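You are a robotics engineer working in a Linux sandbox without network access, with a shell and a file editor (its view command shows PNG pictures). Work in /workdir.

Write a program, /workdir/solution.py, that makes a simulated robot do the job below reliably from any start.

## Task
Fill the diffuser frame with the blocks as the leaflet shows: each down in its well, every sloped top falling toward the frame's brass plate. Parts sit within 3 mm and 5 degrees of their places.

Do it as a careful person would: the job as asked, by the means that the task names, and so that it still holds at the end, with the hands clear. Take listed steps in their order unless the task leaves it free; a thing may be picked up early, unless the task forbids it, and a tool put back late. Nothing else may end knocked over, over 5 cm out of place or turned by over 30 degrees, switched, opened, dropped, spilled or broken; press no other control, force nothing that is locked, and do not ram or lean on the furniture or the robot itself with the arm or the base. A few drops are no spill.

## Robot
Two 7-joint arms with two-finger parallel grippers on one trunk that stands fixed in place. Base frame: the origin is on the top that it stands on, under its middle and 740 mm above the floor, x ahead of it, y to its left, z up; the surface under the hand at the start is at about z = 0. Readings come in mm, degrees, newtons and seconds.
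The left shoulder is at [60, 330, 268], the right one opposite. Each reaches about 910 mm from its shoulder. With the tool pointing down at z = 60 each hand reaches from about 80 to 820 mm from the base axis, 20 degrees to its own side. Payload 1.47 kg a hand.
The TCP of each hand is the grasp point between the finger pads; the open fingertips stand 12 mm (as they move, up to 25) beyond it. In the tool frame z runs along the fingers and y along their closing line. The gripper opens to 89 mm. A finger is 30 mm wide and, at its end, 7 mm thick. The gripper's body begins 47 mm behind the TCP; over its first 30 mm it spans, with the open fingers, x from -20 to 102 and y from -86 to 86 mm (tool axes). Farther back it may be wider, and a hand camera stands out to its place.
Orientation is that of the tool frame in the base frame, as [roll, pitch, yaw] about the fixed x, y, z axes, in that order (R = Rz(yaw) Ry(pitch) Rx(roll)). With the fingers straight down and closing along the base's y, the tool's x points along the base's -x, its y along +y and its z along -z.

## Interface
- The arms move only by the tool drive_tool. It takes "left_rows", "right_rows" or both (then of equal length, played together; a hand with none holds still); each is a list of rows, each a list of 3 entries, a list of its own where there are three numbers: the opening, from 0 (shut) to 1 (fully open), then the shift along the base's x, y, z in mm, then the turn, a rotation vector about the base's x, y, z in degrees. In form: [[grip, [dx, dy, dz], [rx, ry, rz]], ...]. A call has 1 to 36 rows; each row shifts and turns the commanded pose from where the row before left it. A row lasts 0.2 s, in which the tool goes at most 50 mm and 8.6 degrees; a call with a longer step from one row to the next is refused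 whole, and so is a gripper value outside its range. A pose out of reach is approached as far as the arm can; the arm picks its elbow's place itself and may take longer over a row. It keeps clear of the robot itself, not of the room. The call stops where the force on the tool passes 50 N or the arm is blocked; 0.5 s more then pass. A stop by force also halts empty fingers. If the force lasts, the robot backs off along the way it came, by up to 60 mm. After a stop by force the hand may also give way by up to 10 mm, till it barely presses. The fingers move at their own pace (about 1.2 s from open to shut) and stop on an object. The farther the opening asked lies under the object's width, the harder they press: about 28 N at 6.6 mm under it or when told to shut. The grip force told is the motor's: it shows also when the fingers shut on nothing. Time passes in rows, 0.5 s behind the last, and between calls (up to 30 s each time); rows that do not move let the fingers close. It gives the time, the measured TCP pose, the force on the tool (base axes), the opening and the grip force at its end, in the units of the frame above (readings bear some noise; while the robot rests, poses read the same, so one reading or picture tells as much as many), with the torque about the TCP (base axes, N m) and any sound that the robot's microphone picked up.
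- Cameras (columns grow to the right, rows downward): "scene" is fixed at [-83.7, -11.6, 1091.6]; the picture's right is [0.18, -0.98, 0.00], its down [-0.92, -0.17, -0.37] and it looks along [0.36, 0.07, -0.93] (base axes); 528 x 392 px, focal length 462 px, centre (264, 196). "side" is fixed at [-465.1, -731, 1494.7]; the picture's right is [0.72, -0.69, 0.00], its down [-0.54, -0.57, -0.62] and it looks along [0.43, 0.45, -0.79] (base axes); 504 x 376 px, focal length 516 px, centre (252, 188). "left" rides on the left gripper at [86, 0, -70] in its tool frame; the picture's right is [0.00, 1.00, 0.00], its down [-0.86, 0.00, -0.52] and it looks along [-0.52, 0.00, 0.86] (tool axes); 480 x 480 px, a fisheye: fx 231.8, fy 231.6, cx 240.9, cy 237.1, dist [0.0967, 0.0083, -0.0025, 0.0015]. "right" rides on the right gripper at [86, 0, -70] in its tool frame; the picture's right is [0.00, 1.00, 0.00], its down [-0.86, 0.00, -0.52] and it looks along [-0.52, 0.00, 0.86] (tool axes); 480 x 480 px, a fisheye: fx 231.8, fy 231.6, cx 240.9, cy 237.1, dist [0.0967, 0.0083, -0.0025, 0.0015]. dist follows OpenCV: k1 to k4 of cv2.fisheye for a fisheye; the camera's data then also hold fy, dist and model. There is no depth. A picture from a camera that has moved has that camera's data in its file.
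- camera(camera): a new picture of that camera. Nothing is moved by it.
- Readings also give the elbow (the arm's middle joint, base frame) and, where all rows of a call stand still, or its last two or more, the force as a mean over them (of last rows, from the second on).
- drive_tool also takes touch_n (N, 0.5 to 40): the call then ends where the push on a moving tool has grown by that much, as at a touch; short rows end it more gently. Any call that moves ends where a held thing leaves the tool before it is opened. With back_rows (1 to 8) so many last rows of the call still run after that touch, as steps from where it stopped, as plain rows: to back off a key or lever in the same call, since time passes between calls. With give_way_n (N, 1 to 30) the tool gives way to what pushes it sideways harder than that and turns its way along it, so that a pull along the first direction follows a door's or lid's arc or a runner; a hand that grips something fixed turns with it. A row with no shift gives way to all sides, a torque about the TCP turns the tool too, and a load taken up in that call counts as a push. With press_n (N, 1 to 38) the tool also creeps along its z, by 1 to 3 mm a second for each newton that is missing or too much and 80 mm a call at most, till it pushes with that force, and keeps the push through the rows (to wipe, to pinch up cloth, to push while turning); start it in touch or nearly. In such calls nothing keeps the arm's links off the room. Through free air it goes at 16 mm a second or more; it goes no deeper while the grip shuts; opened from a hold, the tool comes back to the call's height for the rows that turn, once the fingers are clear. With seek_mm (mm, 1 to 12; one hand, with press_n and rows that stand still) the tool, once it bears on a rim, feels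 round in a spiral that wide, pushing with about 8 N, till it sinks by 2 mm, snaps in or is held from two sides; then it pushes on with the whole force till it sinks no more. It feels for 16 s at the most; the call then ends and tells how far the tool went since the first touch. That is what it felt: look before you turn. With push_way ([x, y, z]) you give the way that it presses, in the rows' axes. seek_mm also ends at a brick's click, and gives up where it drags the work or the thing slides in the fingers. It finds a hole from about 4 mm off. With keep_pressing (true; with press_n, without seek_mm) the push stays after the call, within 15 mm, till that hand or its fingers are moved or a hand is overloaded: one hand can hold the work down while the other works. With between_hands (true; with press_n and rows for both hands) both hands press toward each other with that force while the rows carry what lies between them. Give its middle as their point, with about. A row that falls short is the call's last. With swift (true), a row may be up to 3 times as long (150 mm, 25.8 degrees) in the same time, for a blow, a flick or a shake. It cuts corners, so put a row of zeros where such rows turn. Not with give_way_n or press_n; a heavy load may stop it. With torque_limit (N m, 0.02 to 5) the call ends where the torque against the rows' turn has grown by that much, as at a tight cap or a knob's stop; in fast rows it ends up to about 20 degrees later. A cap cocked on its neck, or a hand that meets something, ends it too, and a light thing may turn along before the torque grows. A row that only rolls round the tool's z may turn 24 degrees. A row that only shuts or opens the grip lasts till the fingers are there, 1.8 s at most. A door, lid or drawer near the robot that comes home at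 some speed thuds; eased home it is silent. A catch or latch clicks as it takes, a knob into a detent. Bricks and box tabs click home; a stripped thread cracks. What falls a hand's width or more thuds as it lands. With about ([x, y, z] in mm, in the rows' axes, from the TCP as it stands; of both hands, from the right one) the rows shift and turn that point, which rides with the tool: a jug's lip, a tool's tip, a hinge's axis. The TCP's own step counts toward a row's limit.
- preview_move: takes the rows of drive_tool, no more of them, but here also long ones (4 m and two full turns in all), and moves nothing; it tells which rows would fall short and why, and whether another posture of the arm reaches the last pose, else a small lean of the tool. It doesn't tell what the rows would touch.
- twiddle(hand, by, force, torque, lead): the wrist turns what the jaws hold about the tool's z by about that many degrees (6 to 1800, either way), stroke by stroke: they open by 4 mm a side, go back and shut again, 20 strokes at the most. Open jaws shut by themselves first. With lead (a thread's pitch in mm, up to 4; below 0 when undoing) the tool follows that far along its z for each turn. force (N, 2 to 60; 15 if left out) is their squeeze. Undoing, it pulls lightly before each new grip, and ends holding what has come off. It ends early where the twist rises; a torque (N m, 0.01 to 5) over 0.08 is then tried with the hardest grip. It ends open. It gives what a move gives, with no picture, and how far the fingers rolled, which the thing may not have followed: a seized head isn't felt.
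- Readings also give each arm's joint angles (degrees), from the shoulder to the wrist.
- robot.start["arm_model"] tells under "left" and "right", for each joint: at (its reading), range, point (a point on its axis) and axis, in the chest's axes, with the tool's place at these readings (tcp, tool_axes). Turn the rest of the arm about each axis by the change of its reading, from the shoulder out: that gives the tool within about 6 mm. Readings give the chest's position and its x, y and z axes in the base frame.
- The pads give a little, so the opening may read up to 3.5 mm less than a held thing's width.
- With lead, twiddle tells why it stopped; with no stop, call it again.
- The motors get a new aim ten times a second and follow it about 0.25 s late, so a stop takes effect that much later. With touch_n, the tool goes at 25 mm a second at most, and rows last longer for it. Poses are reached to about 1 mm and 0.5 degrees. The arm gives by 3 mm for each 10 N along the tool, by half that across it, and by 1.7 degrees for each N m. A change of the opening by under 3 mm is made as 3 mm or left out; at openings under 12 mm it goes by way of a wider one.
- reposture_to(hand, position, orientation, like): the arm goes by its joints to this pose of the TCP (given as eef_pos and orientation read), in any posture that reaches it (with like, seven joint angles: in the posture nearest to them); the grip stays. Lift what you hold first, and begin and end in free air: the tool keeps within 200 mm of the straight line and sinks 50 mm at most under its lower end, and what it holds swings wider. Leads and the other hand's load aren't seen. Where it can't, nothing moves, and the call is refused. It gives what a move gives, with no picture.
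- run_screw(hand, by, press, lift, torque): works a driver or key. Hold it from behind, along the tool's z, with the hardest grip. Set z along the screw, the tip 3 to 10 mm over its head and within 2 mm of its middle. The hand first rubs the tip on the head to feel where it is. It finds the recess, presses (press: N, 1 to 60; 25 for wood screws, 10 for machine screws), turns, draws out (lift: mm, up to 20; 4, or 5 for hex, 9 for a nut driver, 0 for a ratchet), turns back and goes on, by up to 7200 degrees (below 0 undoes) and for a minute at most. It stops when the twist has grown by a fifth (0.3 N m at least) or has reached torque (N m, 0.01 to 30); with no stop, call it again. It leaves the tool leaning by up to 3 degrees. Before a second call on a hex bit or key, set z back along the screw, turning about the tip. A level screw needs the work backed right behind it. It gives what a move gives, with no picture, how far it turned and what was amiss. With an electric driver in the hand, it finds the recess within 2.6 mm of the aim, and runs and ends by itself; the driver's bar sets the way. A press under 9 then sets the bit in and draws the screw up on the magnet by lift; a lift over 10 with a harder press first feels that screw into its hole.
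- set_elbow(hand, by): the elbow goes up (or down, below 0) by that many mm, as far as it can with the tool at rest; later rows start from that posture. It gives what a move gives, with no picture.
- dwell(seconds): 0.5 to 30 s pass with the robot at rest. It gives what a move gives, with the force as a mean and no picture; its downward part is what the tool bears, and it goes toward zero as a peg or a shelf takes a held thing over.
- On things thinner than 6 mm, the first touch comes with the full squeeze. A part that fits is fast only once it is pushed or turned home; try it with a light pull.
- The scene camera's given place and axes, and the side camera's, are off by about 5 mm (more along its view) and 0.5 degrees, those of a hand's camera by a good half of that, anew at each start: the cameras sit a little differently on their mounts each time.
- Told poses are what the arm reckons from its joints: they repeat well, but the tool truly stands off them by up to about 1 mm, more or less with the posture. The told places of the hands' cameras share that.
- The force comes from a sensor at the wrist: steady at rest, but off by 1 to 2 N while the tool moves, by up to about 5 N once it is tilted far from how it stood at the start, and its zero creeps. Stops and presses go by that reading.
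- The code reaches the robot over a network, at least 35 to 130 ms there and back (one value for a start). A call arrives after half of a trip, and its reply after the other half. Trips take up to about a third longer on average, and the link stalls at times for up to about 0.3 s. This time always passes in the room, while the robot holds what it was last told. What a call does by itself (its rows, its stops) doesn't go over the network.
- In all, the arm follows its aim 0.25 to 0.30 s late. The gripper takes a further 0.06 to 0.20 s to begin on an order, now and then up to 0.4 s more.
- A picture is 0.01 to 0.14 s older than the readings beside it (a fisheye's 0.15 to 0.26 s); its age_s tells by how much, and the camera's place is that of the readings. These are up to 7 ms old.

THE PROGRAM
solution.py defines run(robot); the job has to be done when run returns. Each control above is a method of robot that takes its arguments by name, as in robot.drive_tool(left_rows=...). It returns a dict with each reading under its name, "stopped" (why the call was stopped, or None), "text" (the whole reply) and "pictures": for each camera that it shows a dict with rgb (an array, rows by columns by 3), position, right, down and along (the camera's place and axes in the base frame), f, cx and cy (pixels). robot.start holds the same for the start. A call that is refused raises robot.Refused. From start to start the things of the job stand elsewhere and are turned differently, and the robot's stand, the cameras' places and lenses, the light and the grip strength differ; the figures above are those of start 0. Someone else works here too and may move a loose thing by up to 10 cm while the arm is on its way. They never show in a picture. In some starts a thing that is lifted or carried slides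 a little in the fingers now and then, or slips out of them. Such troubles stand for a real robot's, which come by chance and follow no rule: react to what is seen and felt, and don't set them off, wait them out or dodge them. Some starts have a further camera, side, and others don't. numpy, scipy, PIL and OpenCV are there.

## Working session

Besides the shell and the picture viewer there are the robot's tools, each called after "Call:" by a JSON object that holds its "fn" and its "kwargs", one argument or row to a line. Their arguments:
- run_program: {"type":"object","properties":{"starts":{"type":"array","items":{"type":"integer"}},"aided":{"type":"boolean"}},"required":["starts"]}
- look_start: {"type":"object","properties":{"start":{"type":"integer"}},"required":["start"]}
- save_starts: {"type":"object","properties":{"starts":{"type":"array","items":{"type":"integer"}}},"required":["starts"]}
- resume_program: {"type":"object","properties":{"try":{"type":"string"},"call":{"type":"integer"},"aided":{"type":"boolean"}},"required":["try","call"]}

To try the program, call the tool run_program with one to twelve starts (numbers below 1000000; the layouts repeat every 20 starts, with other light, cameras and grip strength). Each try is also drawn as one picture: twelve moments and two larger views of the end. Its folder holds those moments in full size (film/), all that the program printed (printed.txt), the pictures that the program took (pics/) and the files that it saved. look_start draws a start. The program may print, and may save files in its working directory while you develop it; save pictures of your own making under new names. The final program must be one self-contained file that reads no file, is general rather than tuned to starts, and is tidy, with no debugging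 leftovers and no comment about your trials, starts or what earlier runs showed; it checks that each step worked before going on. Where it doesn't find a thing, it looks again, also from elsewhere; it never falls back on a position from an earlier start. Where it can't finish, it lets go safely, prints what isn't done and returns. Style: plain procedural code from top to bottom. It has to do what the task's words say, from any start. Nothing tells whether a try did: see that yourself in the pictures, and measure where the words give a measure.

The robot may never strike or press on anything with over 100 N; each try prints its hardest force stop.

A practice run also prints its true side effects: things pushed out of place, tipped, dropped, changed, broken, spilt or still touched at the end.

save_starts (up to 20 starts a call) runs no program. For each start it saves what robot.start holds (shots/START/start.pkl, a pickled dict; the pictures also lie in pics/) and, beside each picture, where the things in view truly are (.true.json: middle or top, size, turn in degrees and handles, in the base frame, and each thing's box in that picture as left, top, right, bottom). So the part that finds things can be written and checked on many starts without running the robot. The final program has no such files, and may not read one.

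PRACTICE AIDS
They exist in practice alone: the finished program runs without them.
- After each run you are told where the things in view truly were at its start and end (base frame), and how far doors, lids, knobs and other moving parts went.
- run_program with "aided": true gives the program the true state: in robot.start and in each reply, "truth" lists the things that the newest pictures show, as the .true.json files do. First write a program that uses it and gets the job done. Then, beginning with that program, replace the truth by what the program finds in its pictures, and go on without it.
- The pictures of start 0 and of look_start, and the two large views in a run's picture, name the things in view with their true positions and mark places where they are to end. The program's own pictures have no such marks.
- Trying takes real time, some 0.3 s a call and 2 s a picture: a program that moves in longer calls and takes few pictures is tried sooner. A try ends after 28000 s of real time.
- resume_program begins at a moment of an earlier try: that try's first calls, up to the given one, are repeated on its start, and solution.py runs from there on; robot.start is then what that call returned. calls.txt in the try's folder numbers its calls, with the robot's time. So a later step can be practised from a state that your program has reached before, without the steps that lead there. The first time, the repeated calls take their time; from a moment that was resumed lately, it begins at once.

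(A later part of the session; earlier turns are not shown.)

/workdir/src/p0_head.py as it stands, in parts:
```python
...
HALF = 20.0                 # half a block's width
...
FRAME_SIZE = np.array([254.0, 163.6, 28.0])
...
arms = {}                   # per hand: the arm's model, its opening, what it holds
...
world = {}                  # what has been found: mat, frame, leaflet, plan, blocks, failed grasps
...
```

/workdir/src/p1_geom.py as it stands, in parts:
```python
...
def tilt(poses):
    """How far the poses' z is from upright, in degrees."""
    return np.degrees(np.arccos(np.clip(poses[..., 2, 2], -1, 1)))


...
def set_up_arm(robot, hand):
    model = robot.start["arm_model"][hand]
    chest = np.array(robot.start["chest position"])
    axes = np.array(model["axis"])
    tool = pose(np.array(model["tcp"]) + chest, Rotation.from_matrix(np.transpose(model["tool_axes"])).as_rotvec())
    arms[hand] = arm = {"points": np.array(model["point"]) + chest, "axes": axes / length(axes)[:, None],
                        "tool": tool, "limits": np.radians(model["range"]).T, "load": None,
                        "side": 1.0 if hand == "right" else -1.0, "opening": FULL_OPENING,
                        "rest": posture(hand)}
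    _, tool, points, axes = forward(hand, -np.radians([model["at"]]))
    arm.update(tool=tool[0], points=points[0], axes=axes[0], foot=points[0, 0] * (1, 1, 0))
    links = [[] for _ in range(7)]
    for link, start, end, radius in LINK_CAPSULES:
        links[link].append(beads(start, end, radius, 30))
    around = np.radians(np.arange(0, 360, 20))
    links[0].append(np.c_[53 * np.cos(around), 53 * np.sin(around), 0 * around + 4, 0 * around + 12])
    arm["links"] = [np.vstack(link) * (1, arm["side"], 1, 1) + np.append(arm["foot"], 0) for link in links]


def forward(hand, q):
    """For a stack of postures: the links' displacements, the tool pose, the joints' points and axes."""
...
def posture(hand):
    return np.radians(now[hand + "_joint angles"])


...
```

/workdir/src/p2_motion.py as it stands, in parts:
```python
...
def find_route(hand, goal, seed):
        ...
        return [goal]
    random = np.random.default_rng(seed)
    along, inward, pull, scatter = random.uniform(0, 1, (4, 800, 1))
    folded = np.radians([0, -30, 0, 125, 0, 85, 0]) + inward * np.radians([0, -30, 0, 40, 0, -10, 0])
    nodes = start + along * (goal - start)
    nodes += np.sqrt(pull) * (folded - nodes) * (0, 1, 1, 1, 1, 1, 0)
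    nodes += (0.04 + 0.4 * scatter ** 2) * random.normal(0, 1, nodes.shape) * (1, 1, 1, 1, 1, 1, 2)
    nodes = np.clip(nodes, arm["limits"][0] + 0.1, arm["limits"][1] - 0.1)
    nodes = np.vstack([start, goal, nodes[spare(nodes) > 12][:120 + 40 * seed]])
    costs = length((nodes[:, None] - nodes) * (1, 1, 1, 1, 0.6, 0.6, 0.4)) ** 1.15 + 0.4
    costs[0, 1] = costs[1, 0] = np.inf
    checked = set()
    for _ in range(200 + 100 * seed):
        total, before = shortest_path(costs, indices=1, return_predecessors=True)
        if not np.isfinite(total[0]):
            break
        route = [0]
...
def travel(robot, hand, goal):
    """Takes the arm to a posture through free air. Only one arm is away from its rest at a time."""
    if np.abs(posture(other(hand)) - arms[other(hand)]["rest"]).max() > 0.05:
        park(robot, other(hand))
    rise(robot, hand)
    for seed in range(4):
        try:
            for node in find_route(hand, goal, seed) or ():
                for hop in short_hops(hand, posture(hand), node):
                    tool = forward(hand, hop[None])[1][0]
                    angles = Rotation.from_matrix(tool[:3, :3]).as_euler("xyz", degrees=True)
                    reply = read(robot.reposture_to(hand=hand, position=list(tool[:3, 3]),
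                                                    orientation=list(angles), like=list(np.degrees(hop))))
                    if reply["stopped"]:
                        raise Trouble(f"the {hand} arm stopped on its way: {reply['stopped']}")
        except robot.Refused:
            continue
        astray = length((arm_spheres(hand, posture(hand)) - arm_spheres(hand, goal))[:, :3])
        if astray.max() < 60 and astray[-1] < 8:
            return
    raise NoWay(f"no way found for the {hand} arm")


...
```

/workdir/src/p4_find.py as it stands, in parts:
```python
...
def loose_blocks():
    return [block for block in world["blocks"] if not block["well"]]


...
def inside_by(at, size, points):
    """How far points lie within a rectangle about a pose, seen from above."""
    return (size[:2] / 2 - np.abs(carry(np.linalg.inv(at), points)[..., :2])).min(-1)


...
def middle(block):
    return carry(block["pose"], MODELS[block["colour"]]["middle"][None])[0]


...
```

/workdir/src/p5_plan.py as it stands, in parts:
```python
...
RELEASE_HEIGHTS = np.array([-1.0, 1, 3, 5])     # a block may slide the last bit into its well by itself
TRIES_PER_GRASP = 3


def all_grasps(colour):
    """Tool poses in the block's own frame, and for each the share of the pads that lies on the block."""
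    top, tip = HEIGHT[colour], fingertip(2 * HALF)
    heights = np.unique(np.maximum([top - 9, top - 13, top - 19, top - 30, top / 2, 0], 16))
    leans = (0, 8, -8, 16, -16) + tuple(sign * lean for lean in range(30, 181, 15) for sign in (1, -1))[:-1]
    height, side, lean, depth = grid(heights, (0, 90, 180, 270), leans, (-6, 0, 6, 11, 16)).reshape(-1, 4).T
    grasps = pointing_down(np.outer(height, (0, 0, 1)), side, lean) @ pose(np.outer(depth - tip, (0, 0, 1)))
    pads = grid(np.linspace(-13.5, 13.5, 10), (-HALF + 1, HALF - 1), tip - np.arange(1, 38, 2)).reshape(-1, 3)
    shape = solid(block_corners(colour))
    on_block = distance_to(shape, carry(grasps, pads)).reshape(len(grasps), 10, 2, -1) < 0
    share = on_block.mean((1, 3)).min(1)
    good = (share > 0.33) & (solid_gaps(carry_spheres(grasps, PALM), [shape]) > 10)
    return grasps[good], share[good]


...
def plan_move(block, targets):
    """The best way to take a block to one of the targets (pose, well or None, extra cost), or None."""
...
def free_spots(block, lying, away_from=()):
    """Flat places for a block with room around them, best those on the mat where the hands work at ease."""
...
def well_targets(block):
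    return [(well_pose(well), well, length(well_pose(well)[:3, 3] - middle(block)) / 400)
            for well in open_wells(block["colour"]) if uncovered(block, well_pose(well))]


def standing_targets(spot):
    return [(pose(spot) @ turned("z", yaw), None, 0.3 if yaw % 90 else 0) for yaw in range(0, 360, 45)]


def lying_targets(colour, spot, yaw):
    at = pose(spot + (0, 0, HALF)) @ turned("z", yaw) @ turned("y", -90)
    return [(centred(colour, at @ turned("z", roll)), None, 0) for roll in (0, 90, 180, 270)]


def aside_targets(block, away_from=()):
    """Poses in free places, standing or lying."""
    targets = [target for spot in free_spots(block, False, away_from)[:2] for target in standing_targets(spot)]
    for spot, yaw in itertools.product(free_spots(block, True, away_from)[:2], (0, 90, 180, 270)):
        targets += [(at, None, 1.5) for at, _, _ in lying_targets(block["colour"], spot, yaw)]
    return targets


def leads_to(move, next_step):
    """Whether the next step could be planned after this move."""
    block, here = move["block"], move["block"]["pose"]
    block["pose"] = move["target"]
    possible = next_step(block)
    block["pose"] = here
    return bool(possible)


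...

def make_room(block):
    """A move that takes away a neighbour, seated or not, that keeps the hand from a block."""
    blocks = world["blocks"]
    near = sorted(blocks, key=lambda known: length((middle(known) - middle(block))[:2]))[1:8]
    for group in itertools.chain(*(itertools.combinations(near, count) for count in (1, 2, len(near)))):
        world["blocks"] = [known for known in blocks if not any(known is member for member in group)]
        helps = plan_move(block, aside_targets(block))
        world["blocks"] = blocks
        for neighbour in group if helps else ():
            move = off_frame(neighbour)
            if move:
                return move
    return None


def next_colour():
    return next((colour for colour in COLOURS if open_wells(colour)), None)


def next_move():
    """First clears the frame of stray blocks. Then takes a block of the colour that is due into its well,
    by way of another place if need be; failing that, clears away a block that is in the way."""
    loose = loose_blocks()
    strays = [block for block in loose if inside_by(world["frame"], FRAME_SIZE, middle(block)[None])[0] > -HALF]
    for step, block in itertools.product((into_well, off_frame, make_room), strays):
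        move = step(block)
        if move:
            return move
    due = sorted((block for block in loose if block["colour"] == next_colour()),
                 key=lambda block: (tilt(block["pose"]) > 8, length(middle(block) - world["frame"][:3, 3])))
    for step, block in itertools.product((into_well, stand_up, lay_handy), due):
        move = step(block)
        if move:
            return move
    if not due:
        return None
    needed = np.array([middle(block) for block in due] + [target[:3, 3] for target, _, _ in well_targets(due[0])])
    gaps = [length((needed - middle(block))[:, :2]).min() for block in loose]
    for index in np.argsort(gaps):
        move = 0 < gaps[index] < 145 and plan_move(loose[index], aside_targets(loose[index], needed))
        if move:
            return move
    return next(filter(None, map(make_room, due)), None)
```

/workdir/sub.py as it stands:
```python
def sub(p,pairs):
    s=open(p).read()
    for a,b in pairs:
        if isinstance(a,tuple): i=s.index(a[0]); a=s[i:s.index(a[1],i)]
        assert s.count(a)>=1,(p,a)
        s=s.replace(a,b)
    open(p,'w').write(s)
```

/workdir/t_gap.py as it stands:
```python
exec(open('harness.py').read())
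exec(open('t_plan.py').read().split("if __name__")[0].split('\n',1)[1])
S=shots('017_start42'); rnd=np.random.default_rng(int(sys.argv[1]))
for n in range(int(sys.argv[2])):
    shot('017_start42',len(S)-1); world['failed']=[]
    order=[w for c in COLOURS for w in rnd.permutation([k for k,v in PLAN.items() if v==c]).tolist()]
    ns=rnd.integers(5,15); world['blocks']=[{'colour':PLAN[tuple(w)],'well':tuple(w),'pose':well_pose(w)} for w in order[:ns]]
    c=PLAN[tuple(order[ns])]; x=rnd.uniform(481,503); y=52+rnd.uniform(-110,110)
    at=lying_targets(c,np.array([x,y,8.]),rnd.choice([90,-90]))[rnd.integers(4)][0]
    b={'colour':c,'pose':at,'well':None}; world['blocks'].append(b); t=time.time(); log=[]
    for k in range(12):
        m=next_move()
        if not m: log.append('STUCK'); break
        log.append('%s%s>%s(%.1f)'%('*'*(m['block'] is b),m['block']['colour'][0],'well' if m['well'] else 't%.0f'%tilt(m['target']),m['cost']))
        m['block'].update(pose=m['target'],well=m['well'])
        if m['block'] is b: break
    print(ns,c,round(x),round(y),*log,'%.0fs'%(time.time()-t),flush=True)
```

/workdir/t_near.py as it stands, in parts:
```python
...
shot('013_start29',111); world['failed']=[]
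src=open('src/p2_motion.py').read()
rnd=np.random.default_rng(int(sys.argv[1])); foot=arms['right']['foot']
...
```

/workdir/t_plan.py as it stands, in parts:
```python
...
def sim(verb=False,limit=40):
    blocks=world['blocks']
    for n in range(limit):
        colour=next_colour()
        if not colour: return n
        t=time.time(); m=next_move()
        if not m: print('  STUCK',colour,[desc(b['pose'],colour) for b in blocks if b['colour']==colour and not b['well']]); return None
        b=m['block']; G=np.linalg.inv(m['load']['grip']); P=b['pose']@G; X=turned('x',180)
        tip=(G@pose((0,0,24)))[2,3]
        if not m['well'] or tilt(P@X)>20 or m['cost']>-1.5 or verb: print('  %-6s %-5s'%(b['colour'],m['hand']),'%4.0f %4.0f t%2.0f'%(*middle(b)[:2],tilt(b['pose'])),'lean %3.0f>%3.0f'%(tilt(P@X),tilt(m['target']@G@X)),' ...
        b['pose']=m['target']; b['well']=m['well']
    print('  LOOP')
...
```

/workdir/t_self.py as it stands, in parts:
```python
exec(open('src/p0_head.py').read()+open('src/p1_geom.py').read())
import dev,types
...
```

```bash
cd /workdir && python - <<'EOF'
from sub import sub
sub('src/p5_plan.py',[('leans, (-6, 0, 6, 11, 16))','leans, (-8.5, -2, 6, 11, 16))'),('(share > 0.33)','(share > 0.3)'),
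(('def next_move():','    for step, block in itertools.product((into_well, off_frame'),'''def astray(block):
    """Whether a loose block lies on the frame, or was found to be hemmed in beside it."""
    return block.get("hemmed") or inside_by(world["frame"], FRAME_SIZE, middle(block)[None])[0] > -HALF


def next_move():
    """First clears the frame of stray blocks. Then takes a block of the colour that is due into its well,
    by way of another place if need be; failing that, clears away a block that is in the way."""
    loose = loose_blocks()
    strays = list(filter(astray, loose))
'''),
('''    return next(filter(None, map(make_room, due)), None)
''','''    for block in due:
        block["hemmed"] = True
    return next(filter(None, map(make_room, due)), None)
''')])
EOF
sed -n '/^def astray/,$p' src/p5_plan.py | head -24; sed -i "s/b\['pose'\]=m\['target'\]; b\['well'\]=m\['well'\]/b.update(pose=m['target'],well=m['well'],hemmed=False)/" t_plan.py
export OMP_NUM_THREADS=1 OPENBLAS_NUM_THREADS=1
(timeout 550 python t_gap.py 1 12 > /tmp/a.txt 2>&1 &) ; timeout 550 python t_gap.py 2 12 > /tmp/b.txt 2>&1; sleep 15; cat /tmp/a.txt /tmp/b.txt
```

```text
def astray(block):
    """Whether a loose block lies on the frame, or was found to be hemmed in beside it."""
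    return block.get("hemmed") or inside_by(world["frame"], FRAME_SIZE, middle(block)[None])[0] > -HALF


def next_move():
    """First clears the frame of stray blocks. Then takes a block of the colour that is due into its well,
    by way of another place if need be; failing that, clears away a block that is in the way."""
    loose = loose_blocks()
    strays = list(filter(astray, loose))
    for step, block in itertools.product((into_well, off_frame, make_room), strays):
        move = step(block)
        if move:
            return move
    due = sorted((block for block in loose if block["colour"] == next_colour()),
                 key=lambda block: (tilt(block["pose"]) > 8, length(middle(block) - world["frame"][:3, 3])))
    for step, block in itertools.product((into_well, stand_up, lay_handy), due):
        move = step(block)
        if move:
            return move
    if not due:
        return None
    needed = np.array([middle(block) for block in due] + [target[:3, 3] for target, _, _ in well_targets(due[0])])
    gaps = [length((needed - middle(block))[:, :2]).min() for block in loose]
13 blue 490 63 *b>t0(1.7) 3s
6 yellow 490 -13 *y>t0(-0.6) 4s
7 yellow 487 -23 *y>t90(-1.1) 6s
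12 blue 482 58 *b>t90(-1.4) 7s
10 red 492 108 *r>t0(0.9) 4s
7 yellow 500 135 *y>t0(-0.1) 5s
14 blue 486 83 *b>t90(-2.0) 5s
10 red 482 90 *r>t90(-1.8) 5s
13 blue 499 -44 *b>t0(-0.5) 4s
10 red 481 0 y>t0(-5.0) *r>t90(-0.6) 11s
8 yellow 499 17 *y>t0(-0.1) 3s
14 blue 496 -30 *b>t0(0.3) 2s
14 blue 482 2 b>t0(-5.1) y>t0(-3.2) *b>t90(-0.6) 34s
7 yellow 502 92 *y>t0(1.3) 4s
14 blue 491 95 *b>t90(-2.5) 5s
10 red 490 56 *r>t90(-2.7) 6s
11 red 493 -10 *r>t0(-0.4) 3s
14 blue 494 110 *b>t90(-2.3) 5s
13 blue 483 41 y>t0(-3.6) *b>t90(-0.2) 10s
13 blue 492 154 *b>t0(-1.1) 3s
7 yellow 481 7 *y>t90(-2.0) 6s
8 yellow 489 57 *y>t90(-2.6) 7s
14 blue 482 -12 b>t0(-5.1) y>t0(-3.2) *b>t90(-0.3) 33s
7 yellow 482 157 *y>t0(-0.3) 3s
```

```bash
cd /workdir && python - <<'EOF'
from sub import sub
sub('src/p5_plan.py',[
('TRIES_PER_GRASP = 3\n','TRIES_PER_GRASP = 3\nEASY = -2.0                             # a move that costs less is good enough\n'),
(('def leads_to(','def make_room('),'''def cheapest(moves):
    """The first of the moves that is easy, or else the best of them; None if there is none."""
    found = []
    for move in filter(None, moves):
        if move["cost"] < EASY:
            return move
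        found.append(move)
    return min(found, key=lambda move: move["cost"], default=None)


def followed_by(next_step, move):
    """The move, rated by the harder of itself and the next step; None if either can't be made."""
    if not move:
        return None
    block, here = move["block"], move["block"]["pose"]
    block["pose"] = move["target"]
    sequel = next_step(block)
    block["pose"] = here
    return sequel and dict(move, cost=max(move["cost"], sequel["cost"]))


def into_well(block):
    ready = block["colour"] == next_colour() and tilt(block["pose"]) < 45
    return plan_move(block, well_targets(block)) if ready else None


def stand_up(block):
    """A move that stands a block where it can be taken into its well."""
    moves = (plan_move(block, standing_targets(spot)) for spot in free_spots(block, False))
    due = block["colour"] == next_colour()
    return cheapest(followed_by(into_well, move) if due else move for move in moves)


def lay_handy(block):
    """A move that lays a block where it can be stood up."""
    ways = itertools.product(free_spots(block, True), (0, 90, -90, 180))
    moves = (plan_move(block, lying_targets(block["colour"], spot, yaw)) for spot, yaw in ways)
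    return cheapest(followed_by(stand_up, move) for move in moves)


def set_aside(block, away_from=()):
    return plan_move(block, aside_targets(block, away_from))


def off_frame(block):
    return cheapest(step(block) for step in (stand_up, set_aside))


'''),
('helps = plan_move(block, aside_targets(block))','helps = set_aside(block)'),
('plan_move(loose[index], aside_targets(loose[index], needed))','set_aside(loose[index], needed)')])
sub('src/p2_motion.py',[
('np.vstack([start, goal, nodes[spare','np.vstack([start, goal, *arm["passed"][-10:], nodes[spare'),
('''                    tool = forward(hand, hop[None])[1][0]
''','''                    arms[hand]["passed"].append(hop)
                    tool = forward(hand, hop[None])[1][0]
''')])
sub('src/p1_geom.py',[('"rest": posture(hand)}','"rest": posture(hand), "passed": []}')])
EOF
grep -n "def make_room" -A3 src/p5_plan.py | head; grep -c "def make_room" src/p5_plan.py; sed -n '/^def astray/,/^def next_move/p' src/p5_plan.py | tail -3
export OMP_NUM_THREADS=1 OPENBLAS_NUM_THREADS=1
(timeout 570 python t_plan.py 013_start29 010_start12 011_start5 011_start6 017_start41 017_start42 017_start43 > /tmp/a.txt 2>&1 &) ; timeout 570 python t_plan.py 012_start19 012_start10 012_start14 012_start16 017_start40 017_start48 017_start51 > /tmp/b.txt 2>&1; cat /tmp/a.txt /tmp/b.txt
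```

```text
258:def make_room(block):
259-    """A move that takes away a neighbour, seated or not, that keeps the hand from a block."""
260-    blocks = world["blocks"]
261-    near = sorted(blocks, key=lambda known: length((middle(known) - middle(block))[:2]))[1:8]
1


def next_move():
013_start29
  yellow left   125   -3 t90 lean   0>  0 d 32 o 60 c -2.5   75  101 t90 47s
  yellow left   108  101 t90 lean  30> 60 d 36 o 60 c -2.8  123   56 t 0 4s
  blue   right   77 -207 t90 lean  45> 45 d 24 o 60 c 0.3  333 -154 t 0 25s
  moves 18
010_start12
  white  left   223  331 t 0 lean  16> 16 d 16 o 60 c -0.9 (0, 0) 1s
  yellow left   192  393 t 0 lean  30> 30 d 33 o 60 c -2.7 (-2, 0) 2s
  red    right  108  -92 t90 lean   0>  0 d 74 o 60 c -3.6  378 -219 t90 6s
  red    right  333 -219 t90 lean  15> 75 d 48 o 60 c -3.6  363 -204 t 0 4s
  blue   right   90 -149 t90 lean  15> 75 d 22 o 60 c -2.6  363 -204 t 0 4s
  moves 18
011_start5
  yellow left   126  440 t90 lean  15> 15 d 47 o 60 c -3.6  272  480 t90 14s
  yellow left   272  447 t90 lean  60> 30 d 47 o 60 c -3.6  287  462 t 0 3s
  red    left   155  582 t90 lean   0>  0 d 74 o 60 c -3.6  257  492 t90 9s
  red    left   257  447 t90 lean  30> 60 d 48 o 60 c -3.6  287  462 t 0 4s
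  blue   right   87 -155 t90 lean  30> 60 d 61 o 60 c -3.4  332 -153 t 0 6s
  moves 20
011_start6
  blue   right  152 -249 t90 lean  30> 30 d 100 o 60 c -2.3  442 -349 t90 7s
  blue   right  384 -349 t90 lean  15> 75 d 30 o 60 c -2.3  384 -304 t 0 2s
  moves 17
017_start41
  yellow left   125  447 t90 lean  15> 15 d 47 o 60 c -3.5  258  375 t90 16s
  yellow left   258  343 t90 lean  45> 45 d 37 o 60 c -3.5  258  343 t 0 2s
  moves 17
017_start42
  blue   right  114 -153 t90 lean  45> 45 d 34 o 60 c -2.8  369 -203 t 0 7s
  moves 16
017_start43
  yellow right  173  -38 t90 lean  15> 75 d 22 o 60 c -2.2  173  117 t 0 14s
  blue   right  139 -223 t90 lean  15> 15 d 97 o 60 c -3.6  410 -183 t90 7s
  blue   right  353 -183 t90 lean  15> 75 d 60 o 60 c -3.6  338 -153 t 0 3s
  moves 18
012_start19
  yellow left   174  430 t90 lean  15> 15 d 33 o 60 c -2.2  126   22 t90 65s
  yellow left   158   22 t90 lean  30> 60 d 36 o 60 c -3.2  173   22 t 0 6s
  blue   right  143 -257 t 0 lean  30> 30 d 17 o 60 c 1.4 (1, 0) 4s
  moves 17
012_start10
  yellow left   117  465 t90 lean  30> 30 d 46 o 60 c -3.6  259  406 t90 15s
  yellow left   259  374 t90 lean  60> 30 d 47 o 60 c -3.6  274  358 t 0 3s
  red    left   213  577 t90 lean   0>  0 d 74 o 60 c -3.6  259  493 t90 9s
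  red    left   259  449 t90 lean  15> 75 d 48 o 60 c -3.6  304  478 t 0 3s
  moves 19
012_start14
  blue   left    86  470 t90 lean  30> 60 d 33 o 60 c -3.2  379  401 t 0 6s
  moves 16
012_start16
  yellow left   195  573 t90 lean  15> 15 d  6 o 60 c -2.7   76  101 t90 17s
  yellow left   109  101 t90 lean  60> 30 d 47 o 60 c -2.7  124   41 t 0 3s
  blue   right  188 -305 t 0 lean   8>  8 d 29 o 60 c -1.4 (0, 1) 3s
  moves 17
017_start40
  yellow left   250  572 t90 lean   0>  0 d 49 o 60 c -3.6  263  388 t90 7s
  yellow left   263  356 t90 lean  15> 75 d 35 o 60 c -3.6  263  356 t 0 2s
  blue   right  142 -149 t90 lean  30> 60 d 61 o 60 c -3.6  338 -154 t 0 3s
  moves 18
017_start48
  yellow left   267  421 t90 lean   0>  0 d 33 o 60 c -2.3  356  206 t90 6s
  yellow right  324  206 t90 lean  15> 75 d 22 o 60 c -2.3  324  206 t 0 4s
  moves 17
017_start51
  yellow left   154  226 t90 lean  30> 30 d 29 o 60 c -3.5  308  238 t90 28s
  yellow left   308  206 t90 lean  45> 45 d 37 o 60 c -3.5  323  206 t 0 3s
  moves 17
```

```bash
cd /workdir && ls && cat build.sh && cat devlog.py && cat devdrop.py && cat lg.sh && wc -l src/*
```

```text
__pycache__
build.sh
carve.py
colplot.py
colstats.py
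dev.py
devdrop.py
devlog.py
exp1.py
harness.py
kin0.py
lg.sh
lib0.py
mont.py
ov.py
pics
room.py
runs
shots
show_starts.py
solution.py
src
start0
sub.py
survey_exp.py
t_cal.py
t_dbg.py
t_ff.py
t_find.py
t_gap.py
t_geom.py
t_geom2.py
t_geom3.py
t_grip.py
t_grip2.py
t_leaf.py
t_mat.py
t_mat2.py
t_near.py
t_plan.py
t_self.py
t_stat.py
t_tilt.py
t_zoom.py
#!/bin/sh
cd /workdir; cat src/p*.py > solution.py; [ "$1" = final ] || cat devlog.py >> solution.py; python -m py_compile solution.py && python -m pyflakes solution.py 2>/dev/null | head


# ======== development logging
import pickle, time as _time
_shots = []; _t0 = _time.time(); _print = print
def print(*a, **k):
    with open('log.txt', 'a') as f: _print(*a, file=f)
    if str(a[0]).startswith(('All', 'Not done', 'Stopped')): _print(*a)
def _desc(at, kind=None):
    c = at[:3, 3] if kind in (None, 'frame') else carry(at, np.array([[0, 0, HEIGHT[kind] / 2 + 2.9]]))[0]
    return '(%.1f %.1f %.1f) yaw %.1f tilt %.1f' % (*c, np.degrees(np.arctan2(at[1, 0], at[0, 0])), tilt(at))
def _truth(at, kind):
    T = now.get('truth')
    if not T: return ''
    c = carry(at, np.array([[0, 0, 14 if kind == 'frame' else HEIGHT[kind] / 2 + 2.9]]))[0]
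    t = min(T, key=lambda t: length(c - t['centre']))
    return ' | true %s yaw %s tilt %s err %s' % (t['centre'], t['yaw'], t['tilt'], (c - t['centre']).round(1).tolist())
def _log(*a): print('[%4.0f|%4.0f]' % (now['t'], _time.time() - _t0), *a, flush=True)
def _wrap(name, after=None, before=None):
    f = globals()[name]
    def g(*a, **k):
        b = before(*a, **k) if before else None
        r = f(*a, **k)
        if after: after(r, *a, **k)
        return r
    globals()[name] = g
_last = {}
_make_view = make_view
def make_view(camera, picture):
    import copy
    _shots.append(dict(cam=camera, tag='', pic=picture, truth=now.get('truth'), now={k: v for k, v in now.items() if k not in ('truth', 'arm_model', 'text')},
                       world=copy.deepcopy(world), mounts=dict(mounts), arms={h: {k: copy.deepcopy(arms[h][k]) for k in ('load', 'opening', 'rest')} for h in HANDS}))
    return _make_view(camera, picture)
_wrap('best_fit', after=lambda r, *a, **k: _last.setdefault('scores', []).append(round(float(r[0]), 2)))
_wrap('fit', after=lambda r, *a, **k: (_last.update(fit=r), _last.setdefault('fits', []).append(r[1:])))
_wrap('fit_block', after=lambda r, *a, **k: _last.update(fb=r))
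def _after_survey(r, robot):
    _log('survey done #%d' % len(_shots), 'frame', _desc(world['frame']), _truth(world['frame'], 'frame'), 'missing', [missing(c) for c in COLOURS], 'seated', sum(bool(b['well']) for b in world['blocks']))
    for b in world['blocks']:
        if not b['well'] and (tilt(b['pose']) > 1 or inside_by(world['frame'], FRAME_SIZE, middle(b)[None])[0] > -20): print('       ', b['colour'], _desc(b['pose'], b['colour']), _truth(b['pose'], b['colour']))
_wrap('survey', after=_after_survey)
_wrap('tour', after=lambda r, robot: _log('tour', len(r), 'views up to #%d' % (len(_shots) - 1)))
def _before_move(robot, m):
    b = m['block']; G = np.linalg.inv(m['load']['grip']); X = turned('x', 180)
    _log('MOVE', b['colour'], m['hand'], _desc(b['pose'], b['colour']), 'lean %.0f>%.0f' % (tilt(b['pose'] @ G @ X), tilt(m['target'] @ G @ X)), 'across' if abs(G[0, 1]) > .5 else 'along',
         'depth %.0f open %d cost %.1f' % (HEIGHT[b['colour']] - (G @ pose((0, 0, 24)))[2, 3], m['opening'], m['cost']), '->', tuple(map(int, m['well'])) if m['well'] else _desc(m['target']))
_wrap('make_move', before=_before_move)
def _after_confirm(r, b, views):
    if len(views) <= 2 or not r: _log('   confirm #%d' % (len(_shots) - 1), r, b['colour'], b['well'] and tuple(map(int, b['well'])), _desc(b['pose'], b['colour']), 'score %.2f n %d' % _last['fits'][0], 'rolled', _last['scores'], _truth(b['pose'], b['colour']))
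_wrap('confirm', after=_after_confirm, before=lambda *a: _last.update(scores=[], fits=[]))
_wrap('gone', after=lambda r, b, v: r and _log('   GONE #%d' % (len(_shots) - 1), b['colour'], _desc(b['pose'], b['colour']), _truth(b['pose'], b['colour'])))
_wrap('find_again', after=lambda r, b, v: r or _log('   not found again', b['colour'], _desc(b['pose'], b['colour']), _last['fb'][0], _truth(b['pose'], b['colour'])))
_wrap('measure_grip', before=lambda *a: _last.update(scores=[]), after=lambda r, h, v: _log('   grip #%d moved %.1f' % (len(_shots) - 1, -1 if r is None else r), [max(_last['scores'][:-1]), _last['scores'][-1]], _desc(held_block(h)['pose'], arms[h]['load']['colour']), _truth(held_block(h)['pose'], arms[h]['load']['colour'])))
_wrap('follow_frame', after=lambda r, h, v: _log('   frame moved %.1f score %.2f n %d' % (r, *_last['fit'][1:]), _desc(world['frame']), _truth(world['frame'], 'frame')))
def _after_drive(r, robot, hand, goal, step=35, **k):
    if r or step == 2: _log('   drive', 'off', (tool_pose(hand)[:3, 3] - goal[:3, 3]).round(1).tolist(), 'F', now[hand + '_wrist_force'], 'w', now[hand + '_gripper_width'], str(r)[:90])
_wrap('drive', after=_after_drive)
_wrap('get_clear', before=lambda robot, h: _log('GET CLEAR', h, repr(__import__('sys').exc_info()[1])[:200]))
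_run = run
def run(robot):
    _rep = robot.reposture_to
    class _R:
        Refused = robot.Refused; start = robot.start
        def __getattr__(self, n):
            f = getattr(robot, n)
            def g(**k):
                try: r = f(**k)
                except robot.Refused as e:
                    _log('   REFUSED', n, str(e)[:300], {a: np.round(b).tolist() for a, b in k.items() if a in ('position', 'like')}, np.round(now[k.get('hand', 'left') + '_joint angles']).tolist()); raise
                if n == 'reposture_to' and (r['stopped'] or np.abs(np.subtract(r[k['hand'] + '_joint angles'], k['like'])).max() > 15): _log('   REPOSTURE', r['stopped'], np.round(k['like']).tolist(), np.round(r[k['hand'] + '_joint angles']).tolist())
                return r
            return g
    try:
        _run(_R())
    finally:
        for s in _shots: s['pic'] = dict(s['pic'], rgb=cv2.imencode('.png', s['pic']['rgb'])[1])
        pickle.dump(_shots, open('shots.pkl', 'wb'))
        _log('end')

# ======== development only: drops over the frame
_bring_down = bring_down
_drops = {}
def bring_down(robot, hand, target, well):
    if 'rnd' not in _drops:
        _drops['rnd'] = rnd = np.random.default_rng(int(robot.start['pictures']['scene']['rgb'].sum()))
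        _drops['at'] = set(rnd.choice(np.arange(5, 15), 2, replace=False).tolist())
    n = sum(bool(b['well']) for b in world['blocks'])
    if well and n in _drops['at']:
        _drops['at'].discard(n); rnd = _drops['rnd']
        shift = rnd.uniform(-45, 45, 2); shift = np.append(shift, 0)
        read(robot.drive_tool(**{hand + '_rows': [[0, list(shift / 3), [0, 0, float(rnd.uniform(-8, 8))]]] * 3}))
        read(robot.drive_tool(**{hand + '_rows': [[0.75, [0, 0, 0], [0, 0, 0]]] * 2}))
        read(robot.drive_tool(**{hand + '_rows': [[0, [0, 0, 0], [0, 0, 0]]] * 2}))
        _log('INJECTED DROP', n, arms[hand]['load']['colour'])
    return _bring_down(robot, hand, target, well)
#!/bin/sh
# compact log of troubles
for d in runs/$1_start*; do echo "== $d"; grep -v "confirm.*True\|grip #\|frame moved\|drive off\|MOVE\|tour\|^Looking\|^All\|end$\|not found again" $d/log.txt | grep -v "^        " | sed 's/frame (.*missing/missing/; s/the commanded pose is now the measured one//; s/stopped (.* hand)://' | cut -c1-150; done
   60 src/p0_head.py
  316 src/p1_geom.py
  197 src/p2_motion.py
  285 src/p3_views.py
  286 src/p4_find.py
  309 src/p5_plan.py
  347 src/p6_job.py
 1800 total
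```

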